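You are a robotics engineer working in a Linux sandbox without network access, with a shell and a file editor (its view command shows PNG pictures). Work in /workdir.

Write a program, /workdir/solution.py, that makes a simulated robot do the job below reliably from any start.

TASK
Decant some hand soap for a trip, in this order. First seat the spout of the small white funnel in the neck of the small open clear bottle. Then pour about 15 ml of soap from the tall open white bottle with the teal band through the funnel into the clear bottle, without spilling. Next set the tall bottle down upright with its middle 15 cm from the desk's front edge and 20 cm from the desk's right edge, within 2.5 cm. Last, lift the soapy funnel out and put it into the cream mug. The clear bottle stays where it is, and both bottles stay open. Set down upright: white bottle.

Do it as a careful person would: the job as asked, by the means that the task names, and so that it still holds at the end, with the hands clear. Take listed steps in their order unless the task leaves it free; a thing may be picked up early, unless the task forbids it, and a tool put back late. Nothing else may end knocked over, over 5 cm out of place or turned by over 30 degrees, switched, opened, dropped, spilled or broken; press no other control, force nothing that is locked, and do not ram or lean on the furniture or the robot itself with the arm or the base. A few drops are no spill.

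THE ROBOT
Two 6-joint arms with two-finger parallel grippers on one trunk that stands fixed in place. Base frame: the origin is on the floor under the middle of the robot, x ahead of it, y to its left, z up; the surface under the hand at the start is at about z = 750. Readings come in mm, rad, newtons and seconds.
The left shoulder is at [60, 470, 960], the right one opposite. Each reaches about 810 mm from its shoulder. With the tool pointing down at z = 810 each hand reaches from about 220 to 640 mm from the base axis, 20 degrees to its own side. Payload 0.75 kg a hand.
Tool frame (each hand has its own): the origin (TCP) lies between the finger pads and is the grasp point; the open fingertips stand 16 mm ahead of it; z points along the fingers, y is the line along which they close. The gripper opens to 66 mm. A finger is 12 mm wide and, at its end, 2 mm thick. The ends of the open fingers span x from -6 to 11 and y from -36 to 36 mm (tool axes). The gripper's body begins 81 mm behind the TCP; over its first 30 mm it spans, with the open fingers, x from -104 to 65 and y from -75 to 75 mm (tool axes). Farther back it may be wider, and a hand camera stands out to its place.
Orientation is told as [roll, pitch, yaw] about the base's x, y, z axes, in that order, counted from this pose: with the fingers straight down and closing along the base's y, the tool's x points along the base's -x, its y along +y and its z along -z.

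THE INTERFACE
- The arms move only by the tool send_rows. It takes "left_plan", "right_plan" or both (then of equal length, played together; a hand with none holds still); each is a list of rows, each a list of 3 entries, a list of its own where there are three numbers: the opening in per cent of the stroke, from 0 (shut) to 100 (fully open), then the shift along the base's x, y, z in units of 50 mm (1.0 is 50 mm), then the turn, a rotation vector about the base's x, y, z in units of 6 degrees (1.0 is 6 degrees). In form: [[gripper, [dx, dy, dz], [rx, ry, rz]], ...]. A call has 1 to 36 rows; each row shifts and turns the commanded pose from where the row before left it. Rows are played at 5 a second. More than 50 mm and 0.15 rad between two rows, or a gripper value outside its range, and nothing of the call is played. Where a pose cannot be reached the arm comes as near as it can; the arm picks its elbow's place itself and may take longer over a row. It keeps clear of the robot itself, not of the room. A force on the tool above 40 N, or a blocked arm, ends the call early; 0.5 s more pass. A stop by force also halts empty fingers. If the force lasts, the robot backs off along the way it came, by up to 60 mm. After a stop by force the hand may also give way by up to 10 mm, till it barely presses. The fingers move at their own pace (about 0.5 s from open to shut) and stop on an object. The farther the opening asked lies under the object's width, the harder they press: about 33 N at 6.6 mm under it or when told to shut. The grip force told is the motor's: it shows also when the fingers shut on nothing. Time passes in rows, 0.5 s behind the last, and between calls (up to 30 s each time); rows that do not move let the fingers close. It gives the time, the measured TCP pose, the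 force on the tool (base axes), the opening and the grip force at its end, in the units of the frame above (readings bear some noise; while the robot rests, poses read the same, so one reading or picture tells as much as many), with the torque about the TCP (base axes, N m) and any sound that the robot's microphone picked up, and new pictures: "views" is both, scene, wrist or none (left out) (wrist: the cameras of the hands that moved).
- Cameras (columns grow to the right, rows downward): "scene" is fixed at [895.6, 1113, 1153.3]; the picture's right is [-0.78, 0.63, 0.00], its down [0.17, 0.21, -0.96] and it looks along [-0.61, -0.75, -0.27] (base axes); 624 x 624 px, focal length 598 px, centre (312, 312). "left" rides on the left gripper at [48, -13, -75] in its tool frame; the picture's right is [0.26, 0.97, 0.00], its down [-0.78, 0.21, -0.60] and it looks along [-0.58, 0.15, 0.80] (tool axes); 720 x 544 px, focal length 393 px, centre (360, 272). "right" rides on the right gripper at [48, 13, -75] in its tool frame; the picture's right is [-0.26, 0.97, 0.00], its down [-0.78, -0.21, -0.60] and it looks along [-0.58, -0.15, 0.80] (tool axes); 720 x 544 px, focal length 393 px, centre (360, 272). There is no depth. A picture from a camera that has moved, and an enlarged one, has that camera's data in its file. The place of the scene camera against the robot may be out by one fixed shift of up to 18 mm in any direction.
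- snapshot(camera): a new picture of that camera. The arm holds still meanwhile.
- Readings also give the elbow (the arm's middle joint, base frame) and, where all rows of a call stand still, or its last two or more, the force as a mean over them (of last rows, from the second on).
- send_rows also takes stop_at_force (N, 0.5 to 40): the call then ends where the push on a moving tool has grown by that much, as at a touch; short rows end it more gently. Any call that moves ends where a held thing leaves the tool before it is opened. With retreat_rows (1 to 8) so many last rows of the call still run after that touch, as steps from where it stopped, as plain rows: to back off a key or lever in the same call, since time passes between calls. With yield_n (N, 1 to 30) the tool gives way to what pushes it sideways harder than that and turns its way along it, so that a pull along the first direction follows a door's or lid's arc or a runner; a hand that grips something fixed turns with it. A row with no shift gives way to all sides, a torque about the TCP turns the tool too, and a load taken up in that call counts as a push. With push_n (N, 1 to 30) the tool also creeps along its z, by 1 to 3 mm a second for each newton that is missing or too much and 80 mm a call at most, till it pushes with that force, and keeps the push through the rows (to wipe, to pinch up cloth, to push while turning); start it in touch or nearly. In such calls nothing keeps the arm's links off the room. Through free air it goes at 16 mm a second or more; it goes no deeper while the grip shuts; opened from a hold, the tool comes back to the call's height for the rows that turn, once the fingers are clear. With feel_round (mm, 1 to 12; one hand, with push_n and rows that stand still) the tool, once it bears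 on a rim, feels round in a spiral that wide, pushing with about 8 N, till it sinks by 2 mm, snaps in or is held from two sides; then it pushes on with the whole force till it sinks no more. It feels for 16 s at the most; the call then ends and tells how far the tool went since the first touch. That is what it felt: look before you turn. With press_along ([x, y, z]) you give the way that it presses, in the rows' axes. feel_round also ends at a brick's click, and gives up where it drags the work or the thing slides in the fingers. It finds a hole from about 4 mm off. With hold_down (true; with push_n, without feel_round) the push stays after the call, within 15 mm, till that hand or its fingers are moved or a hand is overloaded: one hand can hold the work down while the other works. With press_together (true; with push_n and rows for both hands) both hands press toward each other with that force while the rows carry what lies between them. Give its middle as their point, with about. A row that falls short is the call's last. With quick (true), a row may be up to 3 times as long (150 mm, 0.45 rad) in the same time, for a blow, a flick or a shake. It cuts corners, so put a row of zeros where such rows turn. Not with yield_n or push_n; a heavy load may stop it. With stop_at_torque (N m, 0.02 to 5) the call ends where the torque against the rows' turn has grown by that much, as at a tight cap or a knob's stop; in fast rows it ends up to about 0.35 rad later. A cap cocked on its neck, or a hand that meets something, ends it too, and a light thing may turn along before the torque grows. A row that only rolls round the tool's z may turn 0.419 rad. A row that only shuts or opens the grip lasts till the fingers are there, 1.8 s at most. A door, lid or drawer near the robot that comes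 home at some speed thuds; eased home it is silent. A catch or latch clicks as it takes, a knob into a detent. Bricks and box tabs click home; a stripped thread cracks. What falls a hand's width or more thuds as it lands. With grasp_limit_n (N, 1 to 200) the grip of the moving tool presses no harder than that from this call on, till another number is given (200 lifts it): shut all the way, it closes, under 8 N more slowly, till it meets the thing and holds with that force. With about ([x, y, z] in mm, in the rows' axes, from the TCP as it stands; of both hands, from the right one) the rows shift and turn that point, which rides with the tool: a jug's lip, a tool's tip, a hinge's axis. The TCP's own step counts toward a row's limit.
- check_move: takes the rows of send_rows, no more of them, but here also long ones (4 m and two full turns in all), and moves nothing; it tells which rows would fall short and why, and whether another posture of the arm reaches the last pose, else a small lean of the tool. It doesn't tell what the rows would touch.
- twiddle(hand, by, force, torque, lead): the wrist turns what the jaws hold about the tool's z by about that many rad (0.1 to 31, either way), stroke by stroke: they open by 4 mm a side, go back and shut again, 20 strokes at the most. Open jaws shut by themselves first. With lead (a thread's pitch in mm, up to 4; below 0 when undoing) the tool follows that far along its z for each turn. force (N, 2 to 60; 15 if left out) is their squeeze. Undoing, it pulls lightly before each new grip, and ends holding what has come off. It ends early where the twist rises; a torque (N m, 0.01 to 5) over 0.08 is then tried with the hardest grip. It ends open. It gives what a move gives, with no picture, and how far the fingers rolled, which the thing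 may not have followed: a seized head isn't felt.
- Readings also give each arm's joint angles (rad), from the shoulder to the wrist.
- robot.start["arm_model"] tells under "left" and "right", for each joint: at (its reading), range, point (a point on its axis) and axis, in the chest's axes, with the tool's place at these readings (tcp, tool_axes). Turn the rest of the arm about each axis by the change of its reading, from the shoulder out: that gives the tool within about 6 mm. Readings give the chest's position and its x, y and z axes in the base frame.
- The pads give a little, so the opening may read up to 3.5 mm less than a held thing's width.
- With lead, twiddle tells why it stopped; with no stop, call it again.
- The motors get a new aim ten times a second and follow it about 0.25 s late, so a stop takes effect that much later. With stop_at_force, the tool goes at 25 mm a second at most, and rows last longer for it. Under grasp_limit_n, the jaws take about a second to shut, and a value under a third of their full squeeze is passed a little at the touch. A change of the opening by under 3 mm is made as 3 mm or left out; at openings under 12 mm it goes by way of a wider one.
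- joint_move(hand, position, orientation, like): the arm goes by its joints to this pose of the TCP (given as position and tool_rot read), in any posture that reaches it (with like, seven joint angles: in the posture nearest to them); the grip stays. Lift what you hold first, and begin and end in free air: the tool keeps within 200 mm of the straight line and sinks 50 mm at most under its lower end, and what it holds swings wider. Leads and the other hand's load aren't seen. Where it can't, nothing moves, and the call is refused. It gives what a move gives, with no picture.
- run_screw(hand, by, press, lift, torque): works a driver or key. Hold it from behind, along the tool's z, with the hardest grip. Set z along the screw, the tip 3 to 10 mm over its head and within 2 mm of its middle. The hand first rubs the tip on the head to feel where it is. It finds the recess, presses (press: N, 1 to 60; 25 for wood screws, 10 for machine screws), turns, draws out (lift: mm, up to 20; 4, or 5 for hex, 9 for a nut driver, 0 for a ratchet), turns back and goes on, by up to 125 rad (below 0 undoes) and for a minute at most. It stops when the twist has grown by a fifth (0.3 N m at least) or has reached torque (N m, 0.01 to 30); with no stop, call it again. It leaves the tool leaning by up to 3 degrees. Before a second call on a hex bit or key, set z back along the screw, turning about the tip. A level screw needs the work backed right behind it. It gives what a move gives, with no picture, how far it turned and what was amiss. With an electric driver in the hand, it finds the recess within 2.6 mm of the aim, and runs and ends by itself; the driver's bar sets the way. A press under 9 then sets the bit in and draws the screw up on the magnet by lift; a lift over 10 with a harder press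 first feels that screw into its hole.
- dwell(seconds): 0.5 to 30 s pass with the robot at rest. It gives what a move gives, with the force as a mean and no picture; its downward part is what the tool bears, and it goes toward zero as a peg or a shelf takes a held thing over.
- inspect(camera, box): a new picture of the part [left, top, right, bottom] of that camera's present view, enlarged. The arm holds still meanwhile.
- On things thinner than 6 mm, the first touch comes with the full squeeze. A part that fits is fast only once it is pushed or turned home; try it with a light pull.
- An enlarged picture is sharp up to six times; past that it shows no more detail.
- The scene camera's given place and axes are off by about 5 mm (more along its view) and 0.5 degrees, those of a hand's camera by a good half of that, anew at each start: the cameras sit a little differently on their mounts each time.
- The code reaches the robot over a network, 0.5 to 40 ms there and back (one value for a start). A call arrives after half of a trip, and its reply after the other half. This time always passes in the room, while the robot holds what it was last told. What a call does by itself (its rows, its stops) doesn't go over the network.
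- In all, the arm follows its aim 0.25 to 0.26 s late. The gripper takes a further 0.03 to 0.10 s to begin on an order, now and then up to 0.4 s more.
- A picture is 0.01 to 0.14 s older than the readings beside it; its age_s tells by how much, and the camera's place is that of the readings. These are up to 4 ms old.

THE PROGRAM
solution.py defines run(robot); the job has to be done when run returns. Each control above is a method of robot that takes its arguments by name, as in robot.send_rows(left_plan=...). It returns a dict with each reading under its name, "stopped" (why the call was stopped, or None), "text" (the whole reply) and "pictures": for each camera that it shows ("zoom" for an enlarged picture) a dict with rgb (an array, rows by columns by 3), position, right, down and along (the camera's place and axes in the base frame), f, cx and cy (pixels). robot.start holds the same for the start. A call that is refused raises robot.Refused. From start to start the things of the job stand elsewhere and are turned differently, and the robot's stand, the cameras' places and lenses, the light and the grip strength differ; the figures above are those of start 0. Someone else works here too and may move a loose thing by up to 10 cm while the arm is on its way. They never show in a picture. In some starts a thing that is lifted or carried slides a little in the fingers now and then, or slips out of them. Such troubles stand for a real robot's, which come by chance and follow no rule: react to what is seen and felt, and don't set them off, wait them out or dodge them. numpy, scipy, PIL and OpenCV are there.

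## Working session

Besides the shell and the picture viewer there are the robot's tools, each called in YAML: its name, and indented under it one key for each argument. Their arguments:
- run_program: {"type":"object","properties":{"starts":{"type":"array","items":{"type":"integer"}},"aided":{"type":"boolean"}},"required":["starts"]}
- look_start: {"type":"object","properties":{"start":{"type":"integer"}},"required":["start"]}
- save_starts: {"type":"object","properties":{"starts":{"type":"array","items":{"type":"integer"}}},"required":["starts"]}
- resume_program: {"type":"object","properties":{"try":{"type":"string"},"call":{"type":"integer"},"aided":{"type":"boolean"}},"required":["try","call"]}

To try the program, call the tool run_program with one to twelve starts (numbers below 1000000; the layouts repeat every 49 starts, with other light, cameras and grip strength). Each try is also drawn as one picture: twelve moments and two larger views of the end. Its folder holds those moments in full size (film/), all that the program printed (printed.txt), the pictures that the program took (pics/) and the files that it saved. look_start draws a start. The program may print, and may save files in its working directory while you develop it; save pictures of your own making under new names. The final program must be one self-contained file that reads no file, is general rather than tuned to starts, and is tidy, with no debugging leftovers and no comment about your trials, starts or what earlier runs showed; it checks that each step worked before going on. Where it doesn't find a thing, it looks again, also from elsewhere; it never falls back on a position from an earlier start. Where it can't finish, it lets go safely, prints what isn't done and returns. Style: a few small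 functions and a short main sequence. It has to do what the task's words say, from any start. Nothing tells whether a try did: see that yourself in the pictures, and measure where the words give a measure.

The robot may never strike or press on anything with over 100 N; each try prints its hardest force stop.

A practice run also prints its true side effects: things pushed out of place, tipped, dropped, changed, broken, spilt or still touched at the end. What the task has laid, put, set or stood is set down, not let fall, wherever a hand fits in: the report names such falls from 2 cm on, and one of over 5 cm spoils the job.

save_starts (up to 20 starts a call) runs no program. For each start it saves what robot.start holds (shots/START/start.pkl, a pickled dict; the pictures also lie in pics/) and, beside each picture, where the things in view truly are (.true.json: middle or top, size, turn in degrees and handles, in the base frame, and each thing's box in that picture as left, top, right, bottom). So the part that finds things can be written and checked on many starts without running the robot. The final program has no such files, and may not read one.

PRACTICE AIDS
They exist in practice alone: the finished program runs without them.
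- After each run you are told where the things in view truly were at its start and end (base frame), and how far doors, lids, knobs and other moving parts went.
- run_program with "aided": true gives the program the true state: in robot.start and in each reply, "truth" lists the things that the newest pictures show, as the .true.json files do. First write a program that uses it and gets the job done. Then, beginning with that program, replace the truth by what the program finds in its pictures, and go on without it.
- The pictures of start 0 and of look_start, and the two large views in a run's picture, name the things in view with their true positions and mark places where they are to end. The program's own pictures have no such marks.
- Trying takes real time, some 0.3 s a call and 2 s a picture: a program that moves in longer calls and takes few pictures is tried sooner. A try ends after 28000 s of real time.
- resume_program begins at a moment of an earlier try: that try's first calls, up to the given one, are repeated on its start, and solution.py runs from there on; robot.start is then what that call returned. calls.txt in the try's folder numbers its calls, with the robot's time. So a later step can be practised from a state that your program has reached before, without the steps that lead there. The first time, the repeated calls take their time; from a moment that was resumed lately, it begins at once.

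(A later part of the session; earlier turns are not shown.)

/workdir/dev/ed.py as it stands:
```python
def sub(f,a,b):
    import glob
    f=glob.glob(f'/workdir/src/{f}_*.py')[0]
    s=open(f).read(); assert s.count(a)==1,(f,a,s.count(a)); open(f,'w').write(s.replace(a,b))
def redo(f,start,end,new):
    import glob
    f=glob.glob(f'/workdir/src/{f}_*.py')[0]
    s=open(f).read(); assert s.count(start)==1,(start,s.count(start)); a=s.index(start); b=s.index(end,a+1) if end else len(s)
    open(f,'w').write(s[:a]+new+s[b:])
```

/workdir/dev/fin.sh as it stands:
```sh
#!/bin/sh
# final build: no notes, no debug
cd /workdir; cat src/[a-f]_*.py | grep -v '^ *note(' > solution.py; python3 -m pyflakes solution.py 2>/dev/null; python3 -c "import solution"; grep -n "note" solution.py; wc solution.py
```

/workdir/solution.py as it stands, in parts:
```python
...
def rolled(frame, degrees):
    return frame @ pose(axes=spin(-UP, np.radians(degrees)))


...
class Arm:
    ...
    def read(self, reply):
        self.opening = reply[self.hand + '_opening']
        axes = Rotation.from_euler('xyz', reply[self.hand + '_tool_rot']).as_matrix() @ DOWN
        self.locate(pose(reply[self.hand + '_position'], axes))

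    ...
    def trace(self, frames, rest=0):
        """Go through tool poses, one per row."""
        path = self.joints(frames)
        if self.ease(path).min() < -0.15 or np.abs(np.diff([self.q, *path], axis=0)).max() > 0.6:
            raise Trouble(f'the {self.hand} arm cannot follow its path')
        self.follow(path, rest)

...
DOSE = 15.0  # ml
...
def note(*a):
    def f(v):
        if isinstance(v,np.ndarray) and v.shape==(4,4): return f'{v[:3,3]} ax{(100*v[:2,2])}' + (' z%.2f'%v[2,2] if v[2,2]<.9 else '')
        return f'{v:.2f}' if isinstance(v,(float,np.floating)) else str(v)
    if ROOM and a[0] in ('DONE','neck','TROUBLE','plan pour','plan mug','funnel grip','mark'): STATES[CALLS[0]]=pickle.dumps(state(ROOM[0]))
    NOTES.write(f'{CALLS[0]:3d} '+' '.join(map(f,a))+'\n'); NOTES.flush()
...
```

```bash
cd /workdir; cat src/e_steps.py
```

```text
# ---------------------------------------------------------------- handling

def grips(height, yaw, lean, ahead):
    """Tool poses in a thing's frame that put the middle of the fingers, so far ahead of the TCP, on its axis."""
    return pose(height * UP, tool(yaw, lean)) @ pose([-3.5, 0, -ahead])


def comings(frames):
    """For tool poses at a thing, the paths that come in along the fingers and leave upward."""
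    outside = backed(frames, 70)
    return np.stack([raised(outside, 15), outside, backed(frames, 35), frames, raised(frames, 55)], -3)


def grasp(room, arm, shape, grip, width, squeeze):
    """Steer the open hand to a grip on a thing, looking again at each stage, and close it."""
    room.travel(arm, comings(room.places[shape] @ grip)[0])
    standing, level = tilt_of(room.places[shape]) < 3, (room.places[shape] @ grip)[2, 3]
    for distance, spread in ((70, 8), (40, 5), (18, 4), (0, 3), (0, 2)):
        place = room.see(arm, shape, spread, 0.01 if standing else spread / 80)
        if abs((place @ grip)[2, 3] - level) > 16:
            raise Trouble(f'the {shape.name} is not where it was')
        arm.move(backed(place @ grip, distance), 10, within=4 if distance else 1.2)
    held = np.linalg.inv(arm.pose) @ place
    arm.set_opening(0, squeeze)
    note('shut', arm.opening, held)
    if abs(arm.opening - width) > 4:
        raise Trouble(f'the fingers missed the {shape.name}')
    arm.holds, arm.held, arm.width = shape, held, arm.opening
    if shape is TALL or not is_seated(room):
        room.origins[shape] = place[:3, 3]
    del room.places[shape]


def release(room, arm, away, wide=True):
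    """Let go of what an arm holds and go to a pose clear of it."""
    room.places[arm.holds], arm.holds = arm.pose @ arm.held, None
    arm.set_opening(arm.opening + 6)
    if wide:
        arm.set_opening(OPEN)
    arm.move(away, 10)
    arm.set_opening(OPEN)


def upright(room, arm, point, turns, skip=()):
    """The roomiest tool pose that stands the held thing on a point, of some turns (degrees) from the arm's heading."""
    yaws = np.radians(turns + bearing(point - arm.shoulder) - yaw_of(np.linalg.inv(arm.held)))
    frames = pose(point, spin(UP, yaws)) @ np.linalg.inv(arm.held)
    return frames[np.argmax(np.minimum(room.margin(arm, comings(frames), [arm.holds, *skip]), 25) - np.abs(turns) / 30)]


def stand(room, arm, point):
    """Stand what an arm holds on the desk."""
    turns = np.arange(-90, -29, 5) if arm.holds is TALL else YAWS
    room.ferry(arm, raised(upright(room, arm, np.r_[point[:2], DESK], turns), 28))
    with suppress(Trouble):
        room.see(arm, arm.holds, 4, 0.05)
    arm.move(levelled(arm.pose @ arm.held, np.r_[point[:2], DESK + 20]) @ np.linalg.inv(arm.held), 8, within=3)
    arm.move(raised(arm.pose, -27), 3)
    release(room, arm, raised(backed(arm.pose, 70), 10))


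def lay_over(room):
    """Take a funnel that stands on its rim by the spout, and lay it on its side."""
    yaw, lean, roll = combinations(YAWS, (-135, -125, 125, 135), (-115, 115))
    choices, place = grips(10, yaw, lean, 9), room.places[FUNNEL]
    middle = pose(carry(np.linalg.inv(choices), 30 * UP))
    swing = [raised(rolled(place @ choices @ middle, roll * share / 3), lift) @ np.linalg.inv(middle)
             for share, lift in ((1, 45), (2, 45), (3, 45), (3, 6))]
    paths = np.concatenate([comings(place @ choices), np.stack(swing, 1)], 1)
    space = np.array([room.margin(arm, paths, [FUNNEL, arm.other]) for arm in room.arms])
    which, best = np.unravel_index(space.argmax(), space.shape)
    note('plan lay', which, yaw[best], lean[best], roll[best], space.max())
    if space.max() < 0:
        raise Trouble('the funnel is out of reach')
    arm = room.arms[which]
    grasp(room, arm, FUNNEL, choices[best], 10, 12)
    for frame in paths[best, 4:]:
        arm.move(frame, 8)
    release(room, arm, backed(arm.pose, 60))
    survey(room)


def pick_funnel(room, target, leans, tilt, lean_wanted, ahead):
    """Take the funnel with the arm and grip that leave most room, here and over a target thing: there the tool may
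    lean by so many degrees, and the funnel tilt by so many."""
    if tilt_of(room.places[FUNNEL]) > 150:
        lay_over(room)
    yaw, lean = np.meshgrid(YAWS, np.arange(-80.0, 91, 5))
    choices, options, seated = grips(BAND, yaw, lean, ahead), [], is_seated(room)
    for arm in room.arms:
        skip = [FUNNEL, arm.other]
        here = room.margin(arm, comings(room.places[FUNNEL] @ choices), skip + [CLEAR] * seated)
        there = room.margin(arm, comings(raised(room.places[target], SEATED) @ choices), skip + [target]).max(1)
        there = np.minimum(there, minimum_filter1d(there, 5) + 36)  # the funnel may turn a little between the fingers
        there = maximum_filter1d(np.where(np.abs(lean[:, 0]) <= leans, there, -99), 2 * tilt // 5 + 1, mode='nearest')
        space = np.minimum(np.minimum(here, there[:, None]), 25)
        worth = 9 * np.log(np.maximum(space + 2, 0.01)) + here / 10 + arm.side
        worth -= 0.08 * np.abs(lean - lean_wanted) + 3 * (lean < 10)
        options.append((worth.max(), space.flat[worth.argmax()], worth.argmax(), arm.side, arm))
    _, space, best, _, arm = max(options)
    note('funnel grip', arm.hand, yaw.flat[best], lean.flat[best], space)
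    if space < 0:
        raise Trouble('the funnel is out of reach')
    room.park(arm.other)
    grasp(room, arm, FUNNEL, choices.reshape(-1, 4, 4)[best], 51, 12)
    lifted = raised(arm.pose, 40)
    if seated:
        arm.settle()
        room.viewpoint(arm.other, carry(room.places[CLEAR], 40 * UP), 230, 28, spare=[lifted])
        draw_out(room, arm)
        room.park(arm.other)
    arm.move(lifted, 5)
    room.see(arm, FUNNEL, 3, 0.04)
    return arm


def draw_out(room, arm):
    """Lift the held funnel out of the neck as the other camera watches. If the bottle comes along, start anew."""
    seat, start, foot = arm.pose, room.place_of(FUNNEL)[:3, 3], room.see(arm.other, CLEAR, 6)
    for _ in range(30):
        tip = room.place_of(FUNNEL)[:3, 3]
        arm.nudge(tip, np.r_[0.65 * (start - tip)[:2], 7])
        view = room.look(arm.other, skin(CLEAR, foot), 10)
        now, before = (carry(place, 40 * UP) - view.eye for place in (locate([view], CLEAR, foot, 4, 0.05)[0], foot))
        risen = (unit(now) * length(before) - before)[2]
        note('draw', tip - start, now - before, risen)
        if risen > 3:
            arm.move(seat, 2)
        elif arm.pose[2, 3] > seat[2, 3] + 34:
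            return
    arm.move(seat, 2)
    release(room, arm, backed(arm.pose, 60))
    raise Trouble('the clear bottle clings to the funnel')


def is_seated(room):
    if FUNNEL not in room.places:
        return False
    miss = carry(np.linalg.inv(room.places[CLEAR]), room.places[FUNNEL][:3, 3]) - SEATED * UP
    return bool(length(miss[:2]) < 14 and abs(miss[2]) < 11 and tilt_of(room.places[FUNNEL]) < 14)


# ---------------------------------------------------------------- step 1: the funnel into the neck

def sight_neck(room, arm):
    """The clear bottle's mouth, from two views of the other arm that the funnel's tip ties together."""
    other, views, errors, yaws = arm.other, [], [], []

    def cost(yaw):
        if not yaws:
            return (yaw / 10) ** 2 + 25 * np.exp(-((yaw - yaw_of(arm.pose)) / 30) ** 2)
        return abs(yaw - yaws[0] - 90 * arm.side) / 6 + 100 * np.cos(np.radians(yaw - yaws[0])) ** 4
    for _ in range(2):
        yaws.append(room.viewpoint(other, carry(room.places[CLEAR], MOUTH * UP), 210, 33, cost))
        views.append(room.look(other, skin(CLEAR, room.places[CLEAR]), 7))
        room.see(other, FUNNEL, 7, 0.02)
        errors.append(arm.pose[:3, :3] @ arm.held[:3, 3])
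    views[0].place(errors[1] - errors[0])
    place = locate(views, CLEAR, room.places[CLEAR], 7, 0.012)[0]
    place, score = best_of(fit(views, CLEAR, place @ pose(axes=spin(UP, turn)), 3, 0.012) for turn in range(6))
    note('neck', place, score, errors[1] - errors[0])
    if score < 0.3:
        raise Trouble('the clear bottle is not where it was')
    room.places[CLEAR] = place
    return carry(place, MOUTH * UP)


def track_tip(room, arm):
    """The tip of the held funnel: across the other camera's view as it is seen, along that view as the joints tell."""
    guess, seen = room.place_of(FUNNEL)[:3, 3], room.see(arm.other, FUNNEL, 2.5)
    sight = unit(guess - (arm.other.pose @ arm.other.mount)[:3, 3])
    arm.held = np.linalg.inv(arm.pose) @ pose(sight * np.clip((guess - seen[:3, 3]) @ sight, -1.5, 1.5)) @ seen
    return room.place_of(FUNNEL)[:3, 3]


def lower_spout(room, arm, mouth):
    """Steer the spout over the mouth and dip it in; where it lands on the rim, lift it and try again."""
    tip, dip, out = room.place_of(FUNNEL)[:3, 3], 0, mouth - arm.shoulder
    drift = out[:2] * out[2] / length(out[:2]) ** 2  # of a dip, for each mm
    for step in itertools.count():
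        height = tip[2] - mouth[2]
        aside = (tip - mouth)[:2] + drift * np.clip(height + 1, 0, 5)
        note('miss', aside, height, dip)
        if height < -17 or (step > 24 and height > -2.5):
            return height < -17
        if height < -2.5:
            arm.nudge(tip, np.r_[-0.65 * aside, -min(height + 21, 7)])
            dip = 0
        elif dip or (height < 5.5 and length(aside) < 0.9):
            dip = -dip or height + 7
            arm.dip(tip, dip)
            dip = max(dip, 0)
        else:
            arm.nudge(tip, np.r_[-0.65 * aside, 0 if 1.5 < height < 4.5 else -min(height - 4, 7)])
        last, tip = tip, track_tip(room, arm)
        if height < -2.5 and last[2] - tip[2] < 1:
            return False


def seat_funnel(room):
    if is_seated(room):
        return
    arm = room.holder(FUNNEL) or pick_funnel(room, CLEAR, 90, 0, 45, 9)
    seat = carry(room.places[CLEAR], SEATED * UP)
    room.travel(arm, raised(upright(room, arm, seat, YAWS, [CLEAR, arm.other]), 66))
    for _ in range(3):
        arm.move(levelled(room.see(arm, FUNNEL, 4, 0.08), seat + 44 * UP) @ np.linalg.inv(arm.held), 6, within=3)
        arm.settle()
        if lower_spout(room, arm, sight_neck(room, arm)):
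            break
        draw_out(room, arm)
    else:
        raise Trouble('the spout does not go into the neck')
    release(room, arm, backed(arm.pose, 60))
    check_seat(room, arm.other)


def check_seat(room, arm):
    room.see(arm, CLEAR, 4)
    room.see(arm, FUNNEL, 4, 0.04)
    if not is_seated(room):
        raise Trouble('the funnel does not sit in the neck')


# ---------------------------------------------------------------- step 2: pouring

DOSE = 15.0  # ml
FLOOR, RISE = 1.7, 1.84  # the clear bottle's inner floor, and the height of a millilitre in it


def pick_tall(room):
    """Take the tall bottle by its neck, from the side."""
    arm, yaw = room.right, np.arange(-60.0, 71, 5)
    choices = grips(NECK, yaw, 85, 8)
    space = np.minimum(room.margin(arm, comings(room.places[TALL] @ choices), [TALL]), 25)
    best = np.argmax(space - np.abs(yaw - 10) / 10)
    note('tall grip', yaw[best], space[best])
    if space[best] < 3:
        raise Trouble('the tall bottle is out of reach')
    grasp(room, arm, TALL, choices[best], 27, 200)
    arm.move(raised(arm.pose, 30), 5)
    room.see(arm, TALL, 3, 0.04)
    return arm


def lip_of(arm):
    """The point of the held tall bottle that it pours over, in its own frame."""
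    return 13.5 * unit(arm.held[1, :3] * [1, 1, 0]) + 180 * UP


def tipped(room, arm, yaw, tilts):
    """Tool poses that tip the held tall bottle toward a heading (degrees); at the end only the wrist rolls."""
    lip, tilts = lip_of(arm), np.asarray(tilts, float)
    facing = pose(axes=spin(-UP, np.radians(bearing(lip)))) @ pose(-lip)
    over_funnel = carry(room.places[FUNNEL], 58 * UP) + 38 * UP - 3 * heading(yaw)
    level = pose(over_funnel, spin(UP, np.radians(yaw)) @ spin(Y, np.pi / 2))
    away = np.multiply.outer(np.maximum(60 - tilts, 0), 0.9 * UP - 1.3 * heading(yaw))
    return pose(away) @ rolled(level @ facing @ np.linalg.inv(arm.held), tilts - 90)


def soap_level(view, earlier, place, amount):
    """Millilitres in the clear bottle: how far up its far wall is tinted since an earlier view of a known amount."""
    heights, away = np.arange(FLOOR + amount * RISE, 55, 0.25), -carry(np.linalg.inv(place), view.eye)
    arc = 11 * heading(bearing(away) + np.r_[-60:-14:5, 15:61:5])
    wall = carry(place, arc + heights[:, None, None] * UP)
    now, then = (sample(v.light, v.project(wall)) + 12 for v in (view, earlier))
    tint = np.median(np.log(now / then) @ [-0.5, 1, -0.5], 1)
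    return amount + np.argmax(np.r_[0, np.cumsum(np.minimum(tint, 0.12) - 0.04)]) * 0.25 / RISE


def check_grip(room, arm):
    """The neck of the tall bottle has to sit deep in the fingers."""
    room.see(arm, TALL, 4, 0.05)
    note('grip', carry(arm.held, NECK * UP))
    if carry(arm.held, NECK * UP)[0] > 8:
        raise Trouble('the tall bottle has slid in the fingers')


def aim_lip(room, arm, wanted):
    """Bring the lip of the tall bottle to where a tool pose should have it, as the left camera sees it."""
    for _ in range(6):
        view = room.look(room.left, skin(FUNNEL, raised(room.places[FUNNEL], 60)), 10)
        place, score = locate([view], TALL, room.place_of(TALL), 6, 0.03)
        shift = carry(wanted @ arm.held, lip_of(arm)) - carry(place, lip_of(arm))
        note('lip', carry(place, lip_of(arm)) - carry(room.places[FUNNEL], 58 * UP), shift, tilt_of(place), score)
        if score < 0.25:
            break
        if length(shift) < 4:
            return
        arm.move(pose(shift) @ arm.pose, 3)
        arm.settle()
    raise Trouble('the lip of the tall bottle does not get over the funnel')


def trickle(room, arm):
    """Dip the tall bottle again and again, farther or less far by what came, till the clear bottle holds the dose."""
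    bottle, start, step = skin(CLEAR, room.places[CLEAR]), room.poured, 0
    earlier = room.look(room.left, bottle)
    while room.poured < DOSE - 1:
        if room.tilt > LAST_TILT:
            raise Trouble('no more soap comes')
        check_grip(room, arm)
        arm.trace(rolled(arm.pose, step + np.array([3, 6, 6, 6, 6, 3, 0])), rest=29 if room.poured else 10)
        room.tilt, view = room.tilt + step, room.look(room.left, bottle)
        came = max(soap_level(view, earlier, room.places[CLEAR], start) - room.poured, 0)
        note('dip', room.tilt, tilt_of(arm.pose @ arm.held), came, room.poured + came)
        if room.poured + came < start + 0.4:
            earlier, step = view, 1.5
        else:
            room.poured += came
            step = min(0.9 * (np.sqrt(np.clip(DOSE - room.poured, 0, 4)) - np.sqrt(came)), 0.7) + 0.06 * came


def prepare_pour(room, arm):
    """Choose the heading to pour toward and take the left camera to where it sees the funnel and the clear bottle."""
    yaws, tilts = np.arange(60.0, 141, 5), range(0, 111, 22)
    space = np.array([room.margin(arm, tipped(room, arm, yaw, tilts), [FUNNEL, room.left]) for yaw in yaws])
    yaw = yaws[np.argmax(np.minimum(space, 12) - np.abs(yaws - 100) / 10)]
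    note('plan pour', yaw, space.max())
    if space.max() < 0:
        raise Trouble('no room to pour')
    spare = tipped(room, arm, yaw, tilts)
    room.viewpoint(room.left, carry(room.places[CLEAR], 90 * UP), 230, 33, lambda facing: abs(facing + 65) / 3, spare)
    check_seat(room, room.left)
    return yaw


def pour(room):
    if room.poured >= DOSE - 1:
        return
    seat_funnel(room)
    room.park(room.left)
    arm = pick_tall(room)
    yaw = prepare_pour(room, arm)
    room.ferry(arm, tipped(room, arm, yaw, 0))
    check_grip(room, arm)
    room.tilt = max(room.tilt - 5, FIRST_TILT)
    try:
        arm.trace(pose(12 * (UP - heading(yaw))) @ tipped(room, arm, yaw, np.linspace(5, room.tilt, 16)))
        arm.settle()
        check_seat(room, room.left)
        aim_lip(room, arm, tipped(room, arm, yaw, room.tilt))
        trickle(room, arm)
    finally:
        if arm.holds:
            back = tipped(room, arm, yaw, np.r_[tilt_of(arm.pose @ arm.held):0:-6, 0])
            arm.trace(pose(arm.pose[:3, 3] - back[0, :3, 3]) @ back)


# ---------------------------------------------------------------- steps 3 and 4: putting away

def set_down(room):
    arm, goal = room.right, room.corner + [150, 200, 0]
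    room.park(room.left)
    if not arm.holds and length(room.places[TALL][:2, 3] - goal[:2]) > 11:
        pick_tall(room)
    if arm.holds:
        stand(room, arm, goal)
        if length(room.see(arm, TALL, 5, 0.02)[:2, 3] - goal[:2]) > 9:
            raise Trouble('the tall bottle stands off its place')
        arm.move(raised(arm.pose, 60))


def over_mug(room, arm, yaw, lean):
    """Tool poses that hold the middle of the funnel's band at the middle of the mug's rim."""
    return pose(carry(room.places[MUG], 95 * UP), tool(yaw, lean)) @ pose(-carry(arm.held, BAND * UP))


def stow_funnel(room):
    if room.stowed:
        return
    arm = room.holder(FUNNEL) or pick_funnel(room, MUG, 50, 20, 10, 11)
    yaw, lean = combinations(YAWS, range(-50, 51, 5))
    frames = over_mug(room, arm, yaw, lean)
    tilt = tilt_of(frames @ arm.held)
    space = np.minimum(room.margin(arm, np.stack([raised(frames, 80), frames], 1), [MUG, arm.other]), 20)
    turn = length(frames[:, :3, 1] - arm.pose[:3, 1])
    best = np.argmax(space - 0.3 * np.abs(lean) - 0.2 * tilt - 3 * np.maximum(tilt - 22, 0) - 5 * turn)
    note('plan mug', yaw[best], lean[best], tilt[best], space[best])
    room.travel(arm, raised(frames[best], 80))
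    room.viewpoint(arm.other, carry(room.places[MUG], 95 * UP), 250, 40, spare=[frames[best]])
    for height, spread in ((70, 8), (35, 4), (-6 + abs(lean[best]) / 6, 3)):
        room.see(arm.other, MUG, spread)
        room.see(arm.other, FUNNEL, spread)
        arm.move(raised(over_mug(room, arm, yaw[best], lean[best]), height), 6, within=1.5)
    release(room, arm, raised(arm.pose, 70), wide=False)
    if not look_into_mug(room):
        raise Trouble('the funnel is not in the mug')
```

```bash
cd /workdir; ls runs/058_start142; cat runs/058_start142/printed.txt | tail; for r in runs/05[1-8]_*; do echo -n "$(basename $r): "; grep " dip " $r/notes.txt 2>/dev/null | awk '{if($5>0) printf "(%s %s) ",$4,$5; t=$6} END{print "=> " t}'; done; cat notes.txt | head -50
```

```text
calls.txt
film
film.png
log.pkl
notes.txt
pics
plays.pkl
printed.txt
solution.py
states.pkl
done, 18 ml poured
051_start100: (80.65 1.63) (81.38 2.04) (81.97 3.12) (82.32 3.80) (82.58 3.80) => 14.40
051_start104: (81.64 3.53) (82.51 0.82) (83.75 3.26) (84.39 3.26) (84.81 3.67) => 14.54
051_start105: (83.43 0.54) (84.24 1.36) (84.75 2.58) (85.42 3.40) (85.91 2.99) (86.30 3.40) => 14.27
051_start107: => 
051_start109: (84.36 3.40) (84.56 2.58) (85.12 2.99) (85.55 4.08) (85.11 2.85) => 15.90
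051_start111: (83.85 1.36) (84.49 1.49) (85.03 2.72) (85.81 3.12) (86.04 3.40) (86.40 3.40) => 15.49
051_start112: (83.17 1.63) (84.04 3.53) (84.23 2.45) (84.94 3.26) (85.03 3.12) (84.44 1.49) => 15.49
051_start114: (81.38 1.36) (82.18 1.77) (82.77 3.12) (83.20 2.31) (83.66 3.12) (83.79 3.53) => 15.22
051_start116: (81.46 1.22) (82.54 2.58) (82.80 2.99) (83.24 3.80) (83.57 2.31) (83.66 2.45) => 15.35
051_start117: (83.50 1.09) (84.44 2.31) (85.13 2.45) (85.87 3.67) (85.76 3.12) (85.69 2.99) => 15.62
051_start118: (80.81 2.58) (81.39 3.94) (81.39 2.85) (82.24 3.12) (82.31 2.99) => 15.49
051_start123: (83.38 4.35) (83.16 0.14) (84.10 1.77) (85.25 4.21) (85.06 2.45) (85.63 2.99) => 15.90
052_start107: => 
053_start124: (80.84 1.90) (81.93 3.67) (82.22 3.26) (82.32 3.67) (82.29 3.40) => 15.90
053_start125: (84.22 3.26) (84.78 2.45) (85.28 2.31) (85.52 3.40) (85.72 3.40) => 14.81
053_start127: (81.56 4.21) (81.69 2.58) (82.39 3.12) (82.79 2.99) (82.58 2.72) => 15.62
053_start128: (84.13 2.58) (84.51 2.85) (85.03 3.26) (85.43 3.67) (85.29 2.85) => 15.22
053_start129: (82.52 3.40) (83.97 5.98) (83.93 2.85) (84.01 2.72) => 14.95
053_start131: (82.95 4.76) (82.98 2.99) (83.39 3.94) (83.24 3.80) => 15.49
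053_start132: (81.11 1.36) (82.33 2.31) (82.96 3.12) (83.18 3.26) (83.41 3.53) (82.98 2.31) => 15.90
053_start134: (79.94 0.14) (83.62 3.94) (83.44 3.53) (83.92 3.67) (84.21 3.12) => 14.27
053_start136: (81.63 2.04) (82.48 1.77) (82.97 3.40) (83.25 3.67) (83.57 3.94) => 14.81
053_start138: (65.04 0.68) (81.90 0.95) (82.55 1.77) (83.16 2.58) (83.66 3.40) (84.07 3.80) (83.85 2.17) => 15.35
053_start140: (83.14 2.58) (83.64 2.72) (84.23 3.12) (84.52 2.72) (84.88 3.80) => 14.95
053_start141: => 
054_start112: => 
054_start118: => 
054_start124: => 
054_start125: => 
054_start127: => 
054_start128: => 
054_start129: => 
054_start131: => 
054_start132: => 
054_start134: => 
054_start136: => 
054_start138: => 
055_start131: => 
055_start136: => 
055_start138: => 
056_start131: => 
057_start131: => 
058_start141: (81.82 3.26) (82.41 2.85) (82.56 3.40) (82.87 3.12) (82.82 3.12) => 15.76
058_start142: (81.40 1.22) (82.50 1.09) (83.02 2.04) (83.86 4.08) (84.05 3.53) (83.95 2.04) (84.71 3.94) => 17.93
058_start143: (83.10 4.48) (83.14 3.12) (83.62 3.12) (83.79 3.80) => 14.54
058_start144: (79.92 1.36) (80.65 0.54) (81.89 2.58) (81.76 3.53) (82.25 2.72) (82.93 3.53) => 14.27
058_start146: (81.95 1.49) (82.78 0.14) (83.16 3.80) (83.72 2.72) (84.26 4.48) (83.87 1.90) => 14.54
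058_start147: (82.81 5.30) (82.73 2.58) (83.54 3.12) (83.92 2.85) (83.50 1.63) => 15.49
058_start148: (83.29 0.14) (84.75 3.80) (84.86 3.53) (85.11 3.67) (85.79 2.99) (84.94 2.04) => 16.03
058_start150: (82.31 2.99) (82.58 2.85) (82.97 2.72) (83.60 3.67) (83.47 2.45) => 14.67
058_start152: (85.27 4.08) (85.10 2.58) (85.79 2.31) (86.37 4.08) (85.80 2.31) => 15.35
058_start154: (79.86 0.14) (82.64 4.08) (82.91 2.31) (83.07 3.26) (83.73 3.67) (83.56 2.45) => 15.76
058_start156: (83.87 2.72) (84.80 2.99) (85.09 2.72) (85.48 3.40) (85.48 3.12) => 14.95
058_start158: (81.71 2.04) (82.38 2.45) (82.76 3.67) (82.99 2.72) (83.54 2.99) (83.05 2.31) => 16.17
```

```bash
cd /workdir; export PYTHONPATH=$PYTHONPATH:dev; python3 - <<'E'
from ed import *
sub('e', """        arm.trace(rolled(arm.pose, step + np.array([3, 6, 6, 6, 6, 3, 0])), rest=29 if room.poured else 10)
""", """        dip = np.r_[3, [6] * (4 if room.poured < DOSE - 2 else 2), 3, 0]
        arm.trace(rolled(arm.pose, step + dip), rest=29 if room.poured else 10)
""")
E
sh dev/fin.sh
cat > dev/unused.py <<'E'
import ast,sys,re
src=open('/workdir/solution.py').read(); t=ast.parse(src)
names=[n.id for n in ast.walk(t) if isinstance(n,ast.Name) and isinstance(n.ctx,ast.Load)]+[n.attr for n in ast.walk(t) if isinstance(n,ast.Attribute) and isinstance(n.ctx,ast.Load)]
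for n in ast.walk(t):
    if isinstance(n,(ast.Import,ast.ImportFrom)):
        for a in n.names:
            if (a.asname or a.name) not in names: print('import',a.name)
    if isinstance(n,(ast.FunctionDef,ast.ClassDef)) and n.name not in names and not n.name.startswith('__'): print('def',n.name)
    if isinstance(n,ast.FunctionDef):
        loads={m.id for m in ast.walk(n) if isinstance(m,ast.Name) and isinstance(m.ctx,ast.Load)}
        st={m.id for m in ast.walk(n) if isinstance(m,ast.Name) and isinstance(m.ctx,ast.Store)}|{a.arg for a in n.args.args}
        for s in st-loads-{'_','self'}: print('local',n.name,s)
    if isinstance(n,ast.Attribute) and isinstance(n.ctx,ast.Store) and n.attr not in names: print('attr',n.attr)
for n in t.body:
    if isinstance(n,ast.Assign):
        for m in ast.walk(n):
            if isinstance(m,ast.Name) and isinstance(m.ctx,ast.Store) and m.id not in names: print('global',m.id)
print('max line',max(map(len,src.splitlines())))
E
python3 dev/unused.py
```

```text
 1235  8084 62896 solution.py
def run
max line 120
```

run_program:
  starts: [159,160,161,162,163,164,165,166,167,168,169,170]

```text
start 159: the program ran to its end; ended at 632 s after 436 calls; force stops 0; side effects: none; picture: runs/059_start159/film.png
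truly, at the start (base frame, mm): small funnel middle [441.0, 48.0, 779.0], turned -56.0 degrees; travel spray bottle middle [522.0, -127.0, 789.0], turned 31.0 degrees; soap refill bottle middle [433.0, -214.0, 840.0], turned -59.0 degrees; desk front top [320.0, 180.0, 750.0], turned -90.0 degrees; mug middle [262.0, 233.0, 797.0], turned -52.0 degrees; refill cap middle [500.0, -330.0, 759.0], turned -90.0 degrees; hand soap pump middle [726.0, -286.0, 937.0], slid to -0.0 (shut 0.0, open 13.0); clear sprayer hood middle [620.0, -99.0, 836.0], turned -90.0 degrees; sprayer button middle [620.0, -99.0, 837.0], slid to -0.0 (shut 0.0, open 4.0); sprayer top middle [620.0, -99.0, 790.0], turned -90.0 degrees; hand soap bottle collar middle [734.0, -293.0, 836.0], turned -132.0 degrees
truly, at the end (base frame, mm): small funnel middle [249.0, 253.0, 775.0], turned -118.0 degrees; travel spray bottle middle [523.0, -131.0, 789.0], turned 38.0 degrees; soap refill bottle middle [343.0, -249.0, 840.0], turned -68.0 degrees; desk front top [320.0, 180.0, 750.0], turned -90.0 degrees; mug middle [262.0, 233.0, 797.0], turned -51.0 degrees; refill cap middle [500.0, -330.0, 759.0], turned -90.0 degrees
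truly, parts that move: hand soap pump slides from 0 (shut) to 13 (open) mm: -0 at the start, -0 to -0 on the way, -0 at the end; sprayer button slides from 0 (shut) to 4 (open) mm: -0 at the start, -0 to -0 on the way, -0 at the end; right desk drawer slides from 0 (shut) to 350 (open) mm: 0 at the start, 0 to 0 on the way, 0 at the end; left desk drawer slides from 0 (shut) to 350 (open) mm: 0 at the start, 0 to 0 on the way, 0 at the end
pour: the tall bottle is not where it was
done, 15 ml poured

start 160: the program ran to its end; ended at 493 s after 289 calls; force stops 0; side effects: none; picture: runs/059_start160/film.png
truly, at the start (base frame, mm): small funnel middle [323.0, 43.0, 779.0], turned -169.0 degrees; travel spray bottle middle [496.0, 4.0, 789.0], turned -175.0 degrees; soap refill bottle middle [393.0, -140.0, 840.0], turned -17.0 degrees; desk front top [320.0, 230.0, 750.0], turned -90.0 degrees; mug middle [280.0, 217.0, 797.0], turned -38.0 degrees; refill cap middle [500.0, -280.0, 759.0], turned -90.0 degrees; clear sprayer hood middle [620.0, -49.0, 836.0], turned -90.0 degrees; sprayer button middle [620.0, -49.0, 837.0], slid to -0.0 (shut 0.0, open 4.0); sprayer top middle [620.0, -49.0, 790.0], turned -90.0 degrees
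truly, at the end (base frame, mm): small funnel middle [261.0, 231.0, 775.0], turned 80.0 degrees; travel spray bottle middle [495.0, 5.0, 789.0], turned -178.0 degrees; soap refill bottle middle [341.0, -199.0, 840.0], turned -13.0 degrees; desk front top [320.0, 230.0, 750.0], turned -90.0 degrees; mug middle [280.0, 217.0, 797.0], turned -38.0 degrees; refill cap middle [500.0, -280.0, 759.0], turned -90.0 degrees
truly, parts that move: sprayer button slides from 0 (shut) to 4 (open) mm: -0 at the start, -0 to -0 on the way, -0 at the end; right desk drawer slides from 0 (shut) to 350 (open) mm: 0 at the start, 0 to 0 on the way, 0 at the end; hand soap pump slides from 0 (shut) to 13 (open) mm: -0 at the start, -0 to -0 on the way, -0 at the end; left desk drawer slides from 0 (shut) to 350 (open) mm: 0 at the start, 0 to 0 on the way, 0 at the end
seat_funnel: the funnel is not where it was
done, 15 ml poured

start 161: the program ran to its end; ended at 418 s after 277 calls; force stops 0; side effects: none; picture: runs/059_start161/film.png
truly, at the start (base frame, mm): small funnel middle [280.0, 96.0, 779.0], turned -7.0 degrees; travel spray bottle middle [435.0, -9.0, 789.0], turned -90.0 degrees; soap refill bottle middle [338.0, -133.0, 840.0], turned 143.0 degrees; desk front top [270.0, 230.0, 750.0], turned -90.0 degrees; mug middle [385.0, 261.0, 797.0], turned 32.0 degrees; refill cap middle [450.0, -280.0, 759.0], turned -90.0 degrees; clear sprayer hood middle [570.0, -49.0, 836.0], turned -90.0 degrees; sprayer button middle [570.0, -49.0, 837.0], slid to -0.0 (shut 0.0, open 4.0); sprayer top middle [570.0, -50.0, 790.0], turned -90.0 degrees; hand soap pump middle [676.0, -236.0, 937.0], slid to -0.0 (shut 0.0, open 13.0); crumpled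 tissue middle [572.0, 269.0, 757.0], its own corners [[505.0, 282.0, 760.0], [558.0, 205.0, 758.0], [638.0, 249.0, 756.0], [603.0, 336.0, 755.0]], 74% lying open; hand soap bottle collar middle [684.0, -243.0, 836.0], turned -132.0 degrees; pointed cap middle [676.0, -115.0, 841.0], turned -90.0 degrees; round cap middle [683.0, -150.0, 829.0], turned -82.0 degrees; hand soap bottle middle [684.0, -243.0, 828.0], turned -132.0 degrees; saline bottle middle [676.0, -115.0, 787.0], turned -90.0 degrees
truly, at the end (base frame, mm): small funnel middle [367.0, 256.0, 775.0], turned 84.0 degrees; travel spray bottle middle [435.0, -9.0, 789.0], turned -91.0 degrees; soap refill bottle middle [292.0, -197.0, 840.0], turned 148.0 degrees; desk front top [270.0, 230.0, 750.0], turned -90.0 degrees; mug middle [385.0, 261.0, 797.0], turned 31.0 degrees; refill cap middle [450.0, -280.0, 759.0], turned -90.0 degrees
truly, parts that move: sprayer button slides from 0 (shut) to 4 (open) mm: -0 at the start, -0 to -0 on the way, -0 at the end; hand soap pump slides from 0 (shut) to 13 (open) mm: -0 at the start, -0 to -0 on the way, -0 at the end
done, 15 ml poured

start 162: the program ran to its end; ended at 434 s after 290 calls; force stops 0; side effects: none; picture: runs/059_start162/film.png
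truly, at the start (base frame, mm): small funnel middle [284.0, 8.0, 779.0], turned -128.0 degrees; travel spray bottle middle [437.0, -80.0, 789.0], turned 44.0 degrees; soap refill bottle middle [371.0, -204.0, 840.0], turned -107.0 degrees; desk front top [270.0, 180.0, 750.0], turned -90.0 degrees; mug middle [332.0, 143.0, 797.0], turned -167.0 degrees; clear sprayer hood middle [570.0, -99.0, 836.0], turned -90.0 degrees; sprayer button middle [570.0, -99.0, 837.0], slid to -0.0 (shut 0.0, open 4.0); sprayer top middle [570.0, -99.0, 790.0], turned -90.0 degrees; refill cap middle [450.0, -330.0, 759.0], turned -90.0 degrees
truly, at the end (base frame, mm): small funnel middle [344.0, 151.0, 775.0], turned 83.0 degrees; travel spray bottle middle [438.0, -80.0, 789.0], turned 41.0 degrees; soap refill bottle middle [288.0, -251.0, 840.0], turned -112.0 degrees; desk front top [270.0, 180.0, 750.0], turned -90.0 degrees; mug middle [332.0, 143.0, 797.0], turned -167.0 degrees; refill cap middle [450.0, -330.0, 759.0], turned -90.0 degrees
truly, parts that move: sprayer button slides from 0 (shut) to 4 (open) mm: -0 at the start, -0 to -0 on the way, -0 at the end; hand soap pump slides from 0 (shut) to 13 (open) mm: -0 at the start, -0 to -0 on the way, -0 at the end
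done, 14 ml poured

start 163: the program ran to its end; ended at 446 s after 305 calls; force stops 0; side effects: none; picture: runs/059_start163/film.png
truly, at the start (base frame, mm): small funnel middle [438.0, 191.0, 779.0], turned -81.0 degrees; travel spray bottle middle [527.0, -73.0, 789.0], turned -109.0 degrees; soap refill bottle middle [422.0, -183.0, 840.0], turned -30.0 degrees; desk front top [320.0, 180.0, 750.0], turned -90.0 degrees; mug middle [244.0, 100.0, 797.0], turned 154.0 degrees; refill cap middle [500.0, -330.0, 759.0], turned -90.0 degrees
truly, at the end (base frame, mm): small funnel middle [258.0, 94.0, 786.0], turned -68.0 degrees; travel spray bottle middle [528.0, -73.0, 789.0], turned -108.0 degrees; soap refill bottle middle [339.0, -250.0, 840.0], turned -37.0 degrees; desk front top [320.0, 180.0, 750.0], turned -90.0 degrees; mug middle [243.0, 100.0, 797.0], turned 155.0 degrees; refill cap middle [500.0, -330.0, 759.0], turned -90.0 degrees
truly, parts that move: sprayer button slides from 0 (shut) to 4 (open) mm: -0 at the start, -0 to -0 on the way, -0 at the end; hand soap pump slides from 0 (shut) to 13 (open) mm: -0 at the start, -0 to -0 on the way, -0 at the end; right desk drawer slides from 0 (shut) to 350 (open) mm: 0 at the start, 0 to 0 on the way, 0 at the end; laptop lid turns from 0 (shut) to 135 (open) degrees: -0 at the start, -0 to -0 on the way, -0 at the end
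done, 16 ml poured

start 164: the program ran to its end; ended at 572 s after 342 calls; force stops 0; side effects: none; picture: runs/059_start164/film.png
truly, at the start (base frame, mm): small funnel middle [438.0, 73.0, 779.0], turned 93.0 degrees; travel spray bottle middle [504.0, -105.0, 789.0], turned -136.0 degrees; soap refill bottle middle [400.0, -200.0, 840.0], turned -90.0 degrees; desk front top [320.0, 180.0, 750.0], turned -90.0 degrees; mug middle [317.0, 287.0, 797.0], turned -77.0 degrees; clear sprayer hood middle [620.0, -99.0, 836.0], turned -90.0 degrees; sprayer button middle [620.0, -99.0, 837.0], slid to -0.0 (shut 0.0, open 4.0); refill cap middle [500.0, -330.0, 759.0], turned -90.0 degrees; sprayer top middle [620.0, -99.0, 790.0], turned -90.0 degrees; crumpled tissue middle [622.0, 219.0, 757.0], its own corners [[555.0, 232.0, 760.0], [608.0, 155.0, 758.0], [688.0, 199.0, 756.0], [653.0, 286.0, 755.0]], 74% lying open
truly, at the end (base frame, mm): small funnel middle [310.0, 309.0, 776.0], turned 40.0 degrees; travel spray bottle middle [504.0, -105.0, 789.0], turned -135.0 degrees; soap refill bottle middle [341.0, -252.0, 840.0], turned -94.0 degrees; mug middle [317.0, 287.0, 797.0], turned -77.0 degrees; refill cap middle [500.0, -330.0, 759.0], turned -90.0 degrees
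truly, parts that move: sprayer button slides from 0 (shut) to 4 (open) mm: -0 at the start, -0 to -0 on the way, -0 at the end; left desk drawer slides from 0 (shut) to 350 (open) mm: 0 at the start, 0 to 0 on the way, 0 at the end; right desk drawer slides from 0 (shut) to 350 (open) mm: 0 at the start, 0 to 0 on the way, 0 at the end; hand soap pump slides from 0 (shut) to 13 (open) mm: -0 at the start, -0 to -0 on the way, -0 at the end
seat_funnel: the funnel is not where it was
done, 15 ml poured

start 165: the program ran to its end; ended at 502 s after 293 calls; force stops 0; side effects: none; picture: runs/059_start165/film.png
truly, at the start (base frame, mm): small funnel middle [435.0, -8.0, 779.0], turned 147.0 degrees; travel spray bottle middle [547.0, -72.0, 789.0], turned -87.0 degrees; soap refill bottle middle [480.0, -220.0, 840.0], turned -127.0 degrees; desk front top [370.0, 180.0, 750.0], turned -90.0 degrees; mug middle [291.0, 180.0, 797.0], turned -174.0 degrees; refill cap middle [550.0, -330.0, 759.0], turned -90.0 degrees; sprayer top middle [670.0, -99.0, 790.0], turned -90.0 degrees; hand soap pump middle [776.0, -286.0, 937.0], slid to -0.0 (shut 0.0, open 13.0); right desk drawer middle [440.0, -103.0, 649.0], slid to 0.0 (shut 0.0, open 350.0); hand soap bottle collar middle [784.0, -293.0, 836.0], turned -132.0 degrees; pointed cap middle [777.0, -165.0, 841.0], turned -90.0 degrees; round cap middle [783.0, -199.0, 829.0], turned -82.0 degrees
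truly, at the end (base frame, mm): small funnel middle [311.0, 187.0, 775.0], turned -69.0 degrees; travel spray bottle middle [545.0, -73.0, 789.0], turned -92.0 degrees; soap refill bottle middle [395.0, -262.0, 840.0], turned -133.0 degrees; desk front top [370.0, 180.0, 750.0], turned -90.0 degrees; mug middle [291.0, 180.0, 797.0], turned -174.0 degrees; refill cap middle [550.0, -330.0, 759.0], turned -90.0 degrees
truly, parts that move: hand soap pump slides from 0 (shut) to 13 (open) mm: -0 at the start, -0 to -0 on the way, -0 at the end; right desk drawer slides from 0 (shut) to 350 (open) mm: 0 at the start, 0 to 0 on the way, 0 at the end; sprayer button slides from 0 (shut) to 4 (open) mm: -0 at the start, -0 to -0 on the way, -0 at the end; left desk drawer slides from 0 (shut) to 350 (open) mm: 0 at the start, 0 to 0 on the way, 0 at the end
seat_funnel: the funnel is not where it was
done, 15 ml poured

start 166: the program ran to its end; ended at 422 s after 281 calls; force stops 0; side effects: none; picture: runs/059_start166/film.png
truly, at the start (base frame, mm): small funnel middle [380.0, 158.0, 779.0], turned 79.0 degrees; travel spray bottle middle [490.0, -70.0, 789.0], turned 86.0 degrees; soap refill bottle middle [398.0, -142.0, 840.0], turned 174.0 degrees; desk front top [320.0, 230.0, 750.0], turned -90.0 degrees; mug middle [259.0, 121.0, 797.0], turned -23.0 degrees; refill cap middle [500.0, -280.0, 759.0], turned -90.0 degrees; sprayer button middle [620.0, -49.0, 837.0], slid to -0.0 (shut 0.0, open 4.0); sprayer top middle [620.0, -49.0, 790.0], turned -90.0 degrees; hand soap pump middle [726.0, -236.0, 937.0], slid to -0.0 (shut 0.0, open 13.0); crumpled tissue middle [622.0, 269.0, 757.0], its own corners [[555.0, 282.0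, 760.0], [608.0, 205.0, 758.0], [688.0, 249.0, 756.0], [653.0, 336.0, 755.0]], 74% lying open; hand soap bottle collar middle [734.0, -243.0, 836.0], turned -132.0 degrees
truly, at the end (base frame, mm): small funnel middle [252.0, 132.0, 786.0], turned 126.0 degrees; travel spray bottle middle [488.0, -72.0, 789.0], turned 86.0 degrees; soap refill bottle middle [342.0, -202.0, 840.0], turned 175.0 degrees; desk front top [320.0, 230.0, 750.0], turned -90.0 degrees; mug middle [260.0, 121.0, 797.0], turned -23.0 degrees; refill cap middle [500.0, -280.0, 759.0], turned -90.0 degrees
truly, parts that move: sprayer button slides from 0 (shut) to 4 (open) mm: -0 at the start, -0 to -0 on the way, -0 at the end; hand soap pump slides from 0 (shut) to 13 (open) mm: -0 at the start, -0 to -0 on the way, -0 at the end; left desk drawer slides from 0 (shut) to 350 (open) mm: 0 at the start, 0 to 0 on the way, 0 at the end; right desk drawer slides from 0 (shut) to 350 (open) mm: 0 at the start, 0 to 0 on the way, 0 at the end
done, 15 ml poured

start 167: the program ran to its end; ended at 399 s after 251 calls; force stops 0; side effects: none; picture: runs/059_start167/film.png
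truly, at the start (base frame, mm): small funnel middle [262.0, 74.0, 779.0], turned -82.0 degrees; travel spray bottle middle [447.0, -9.0, 789.0], turned -26.0 degrees; soap refill bottle middle [366.0, -166.0, 840.0], turned 113.0 degrees; desk front top [270.0, 230.0, 750.0], turned -90.0 degrees; mug middle [314.0, 238.0, 797.0], turned 78.0 degrees; clear sprayer hood middle [570.0, -49.0, 836.0], turned -90.0 degrees; sprayer button middle [570.0, -49.0, 837.0], slid to -0.0 (shut 0.0, open 4.0); sprayer top middle [570.0, -49.0, 790.0], turned -90.0 degrees; crumpled tissue middle [572.0, 269.0, 757.0], its own corners [[505.0, 282.0, 760.0], [558.0, 205.0, 758.0], [638.0, 249.0, 756.0], [603.0, 336.0, 755.0]], 74% lying open; refill cap middle [450.0, -280.0, 759.0], turned -90.0 degrees; pointed cap middle [677.0, -115.0, 841.0], turned -90.0 degrees; leather pouch middle [703.0, 48.0, 789.0]
truly, at the end (base frame, mm): small funnel middle [304.0, 223.0, 775.0], turned 32.0 degrees; travel spray bottle middle [447.0, -8.0, 789.0], turned -25.0 degrees; soap refill bottle middle [292.0, -200.0, 840.0], turned 118.0 degrees; desk front top [270.0, 230.0, 750.0], turned -90.0 degrees; mug middle [312.0, 237.0, 797.0], turned 78.0 degrees; refill cap middle [450.0, -280.0, 759.0], turned -90.0 degrees
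truly, parts that move: sprayer button slides from 0 (shut) to 4 (open) mm: -0 at the start, -0 to -0 on the way, -0 at the end; hand soap pump slides from 0 (shut) to 13 (open) mm: -0 at the start, -0 to -0 on the way, -0 at the end
done, 14 ml poured

start 168: the program ran to its end; ended at 422 s after 281 calls; force stops 0; side effects: none; picture: runs/059_start168/film.png
truly, at the start (base frame, mm): small funnel middle [476.0, 54.0, 779.0], turned 172.0 degrees; travel spray bottle middle [578.0, -137.0, 789.0], turned -58.0 degrees; soap refill bottle middle [474.0, -216.0, 840.0], turned -88.0 degrees; desk front top [370.0, 180.0, 750.0], turned -90.0 degrees; mug middle [277.0, 203.0, 797.0], turned -90.0 degrees; refill cap middle [550.0, -330.0, 759.0], turned -90.0 degrees; hand soap pump middle [776.0, -286.0, 937.0], slid to -0.0 (shut 0.0, open 13.0); clear sprayer hood middle [670.0, -99.0, 836.0], turned -90.0 degrees; sprayer button middle [670.0, -99.0, 837.0], slid to -0.0 (shut 0.0, open 4.0); hand soap bottle collar middle [784.0, -293.0, 836.0], turned -132.0 degrees; sprayer top middle [670.0, -99.0, 790.0], turned -90.0 degrees; hand soap bottle middle [784.0, -293.0, 828.0], turned -132.0 degrees; round cap middle [783.0, -199.0, 829.0], turned -82.0 degrees; pointed cap middle [777.0, -165.0, 841.0], turned -90.0 degrees
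truly, at the end (base frame, mm): small funnel middle [277.0, 227.0, 776.0], turned -135.0 degrees; travel spray bottle middle [578.0, -137.0, 789.0], turned -58.0 degrees; soap refill bottle middle [390.0, -251.0, 840.0], turned -95.0 degrees; desk front top [370.0, 180.0, 750.0], turned -90.0 degrees; mug middle [276.0, 204.0, 797.0], turned -89.0 degrees; refill cap middle [550.0, -330.0, 759.0], turned -90.0 degrees
truly, parts that move: hand soap pump slides from 0 (shut) to 13 (open) mm: -0 at the start, -0 to -0 on the way, -0 at the end; sprayer button slides from 0 (shut) to 4 (open) mm: -0 at the start, -0 to -0 on the way, -0 at the end; right desk drawer slides from 0 (shut) to 350 (open) mm: 0 at the start, 0 to 0 on the way, 0 at the end
done, 14 ml poured

start 169: the program ran to its end; ended at 512 s after 331 calls; force stops 0; side effects: none; picture: runs/059_start169/film.png
truly, at the start (base frame, mm): small funnel middle [338.0, -36.0, 779.0], turned 68.0 degrees; travel spray bottle middle [497.0, -90.0, 789.0], turned 20.0 degrees; soap refill bottle middle [431.0, -206.0, 840.0], turned 122.0 degrees; desk front top [320.0, 180.0, 750.0], turned -90.0 degrees; mug middle [274.0, 118.0, 797.0], turned -50.0 degrees; refill cap middle [500.0, -330.0, 759.0], turned -90.0 degrees; clear sprayer hood middle [620.0, -99.0, 836.0], turned -90.0 degrees; sprayer button middle [620.0, -99.0, 837.0], slid to -0.0 (shut 0.0, open 4.0); sprayer top middle [620.0, -100.0, 790.0], turned -90.0 degrees; crumpled tissue middle [622.0, 219.0, 757.0], its own corners [[555.0, 232.0, 760.0], [608.0, 155.0, 758.0], [688.0, 199.0, 756.0], [653.0, 286.0, 755.0]], 74% lying open; hand soap pump middle [726.0, -286.0, 937.0], slid to -0.0 (shut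 0.0, open 13.0); hand soap bottle collar middle [734.0, -293.0, 836.0], turned -132.0 degrees
truly, at the end (base frame, mm): small funnel middle [263.0, 133.0, 786.0], turned 76.0 degrees; travel spray bottle middle [500.0, -89.0, 789.0], turned 23.0 degrees; soap refill bottle middle [341.0, -251.0, 840.0], turned 77.0 degrees; desk front top [320.0, 180.0, 750.0], turned -90.0 degrees; mug middle [274.0, 118.0, 797.0], turned -51.0 degrees; refill cap middle [500.0, -330.0, 759.0], turned -90.0 degrees
truly, parts that move: sprayer button slides from 0 (shut) to 4 (open) mm: -0 at the start, -0 to -0 on the way, -0 at the end; hand soap pump slides from 0 (shut) to 13 (open) mm: -0 at the start, -0 to -0 on the way, -0 at the end; right desk drawer slides from 0 (shut) to 350 (open) mm: 0 at the start, 0 to 0 on the way, 0 at the end
pour: the tall bottle has slid in the fingers
done, 15 ml poured

start 170: the program ran to its end; ended at 544 s after 339 calls; force stops 0; side effects: none; picture: runs/059_start170/film.png
truly, at the start (base frame, mm): small funnel middle [424.0, 41.0, 779.0], turned 159.0 degrees; travel spray bottle middle [574.0, -93.0, 789.0], turned -60.0 degrees; soap refill bottle middle [485.0, -144.0, 840.0], turned -80.0 degrees; desk front top [370.0, 230.0, 750.0], turned -90.0 degrees; mug middle [294.0, 125.0, 797.0], turned -138.0 degrees; clear sprayer hood middle [670.0, -49.0, 836.0], turned -90.0 degrees; sprayer button middle [670.0, -49.0, 837.0], slid to -0.0 (shut 0.0, open 4.0); sprayer top middle [670.0, -50.0, 790.0], turned -90.0 degrees; refill cap middle [550.0, -280.0, 759.0], turned -90.0 degrees
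truly, at the end (base frame, mm): small funnel middle [307.0, 136.0, 786.0], turned -141.0 degrees; travel spray bottle middle [575.0, -94.0, 789.0], turned -57.0 degrees; soap refill bottle middle [389.0, -208.0, 840.0], turned -85.0 degrees; desk front top [370.0, 230.0, 750.0], turned -90.0 degrees; mug middle [294.0, 125.0, 797.0], turned -138.0 degrees
truly, parts that move: sprayer button slides from 0 (shut) to 4 (open) mm: -0 at the start, -0 to -0 on the way, -0 at the end; right desk drawer slides from 0 (shut) to 350 (open) mm: 0 at the start, 0 to 0 on the way, 0 at the end; hand soap pump slides from 0 (shut) to 13 (open) mm: -0 at the start, -0 to -0 on the way, -0 at the end
pour: stopped in row 5 (right hand): the held thing left the tool; the commanded pose is now the measured one
done, 16 ml poured
```

```bash
cd /workdir; ls runs | tail -13; grep -c "note(" solution.py; cmp solution.py runs/059_start170/solution.py && echo same; ls runs/059_start170 runs/059_start170/film; grep -n -i "left the tool" runs/059_start170/calls.txt | head
```

```text
058_start158
059_start159
059_start160
059_start161
059_start162
059_start163
059_start164
059_start165
059_start166
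059_start167
059_start168
059_start169
059_start170
0
same
runs/059_start170:
calls.txt
film
film.png
pics
printed.txt
solution.py

runs/059_start170/film:
00_0s.png
01_29s.png
02_51s.png
03_103s.png
04_130s.png
05_161s.png
06_205s.png
07_244s.png
08_309s.png
09_387s.png
10_459s.png
11_544s.png
```

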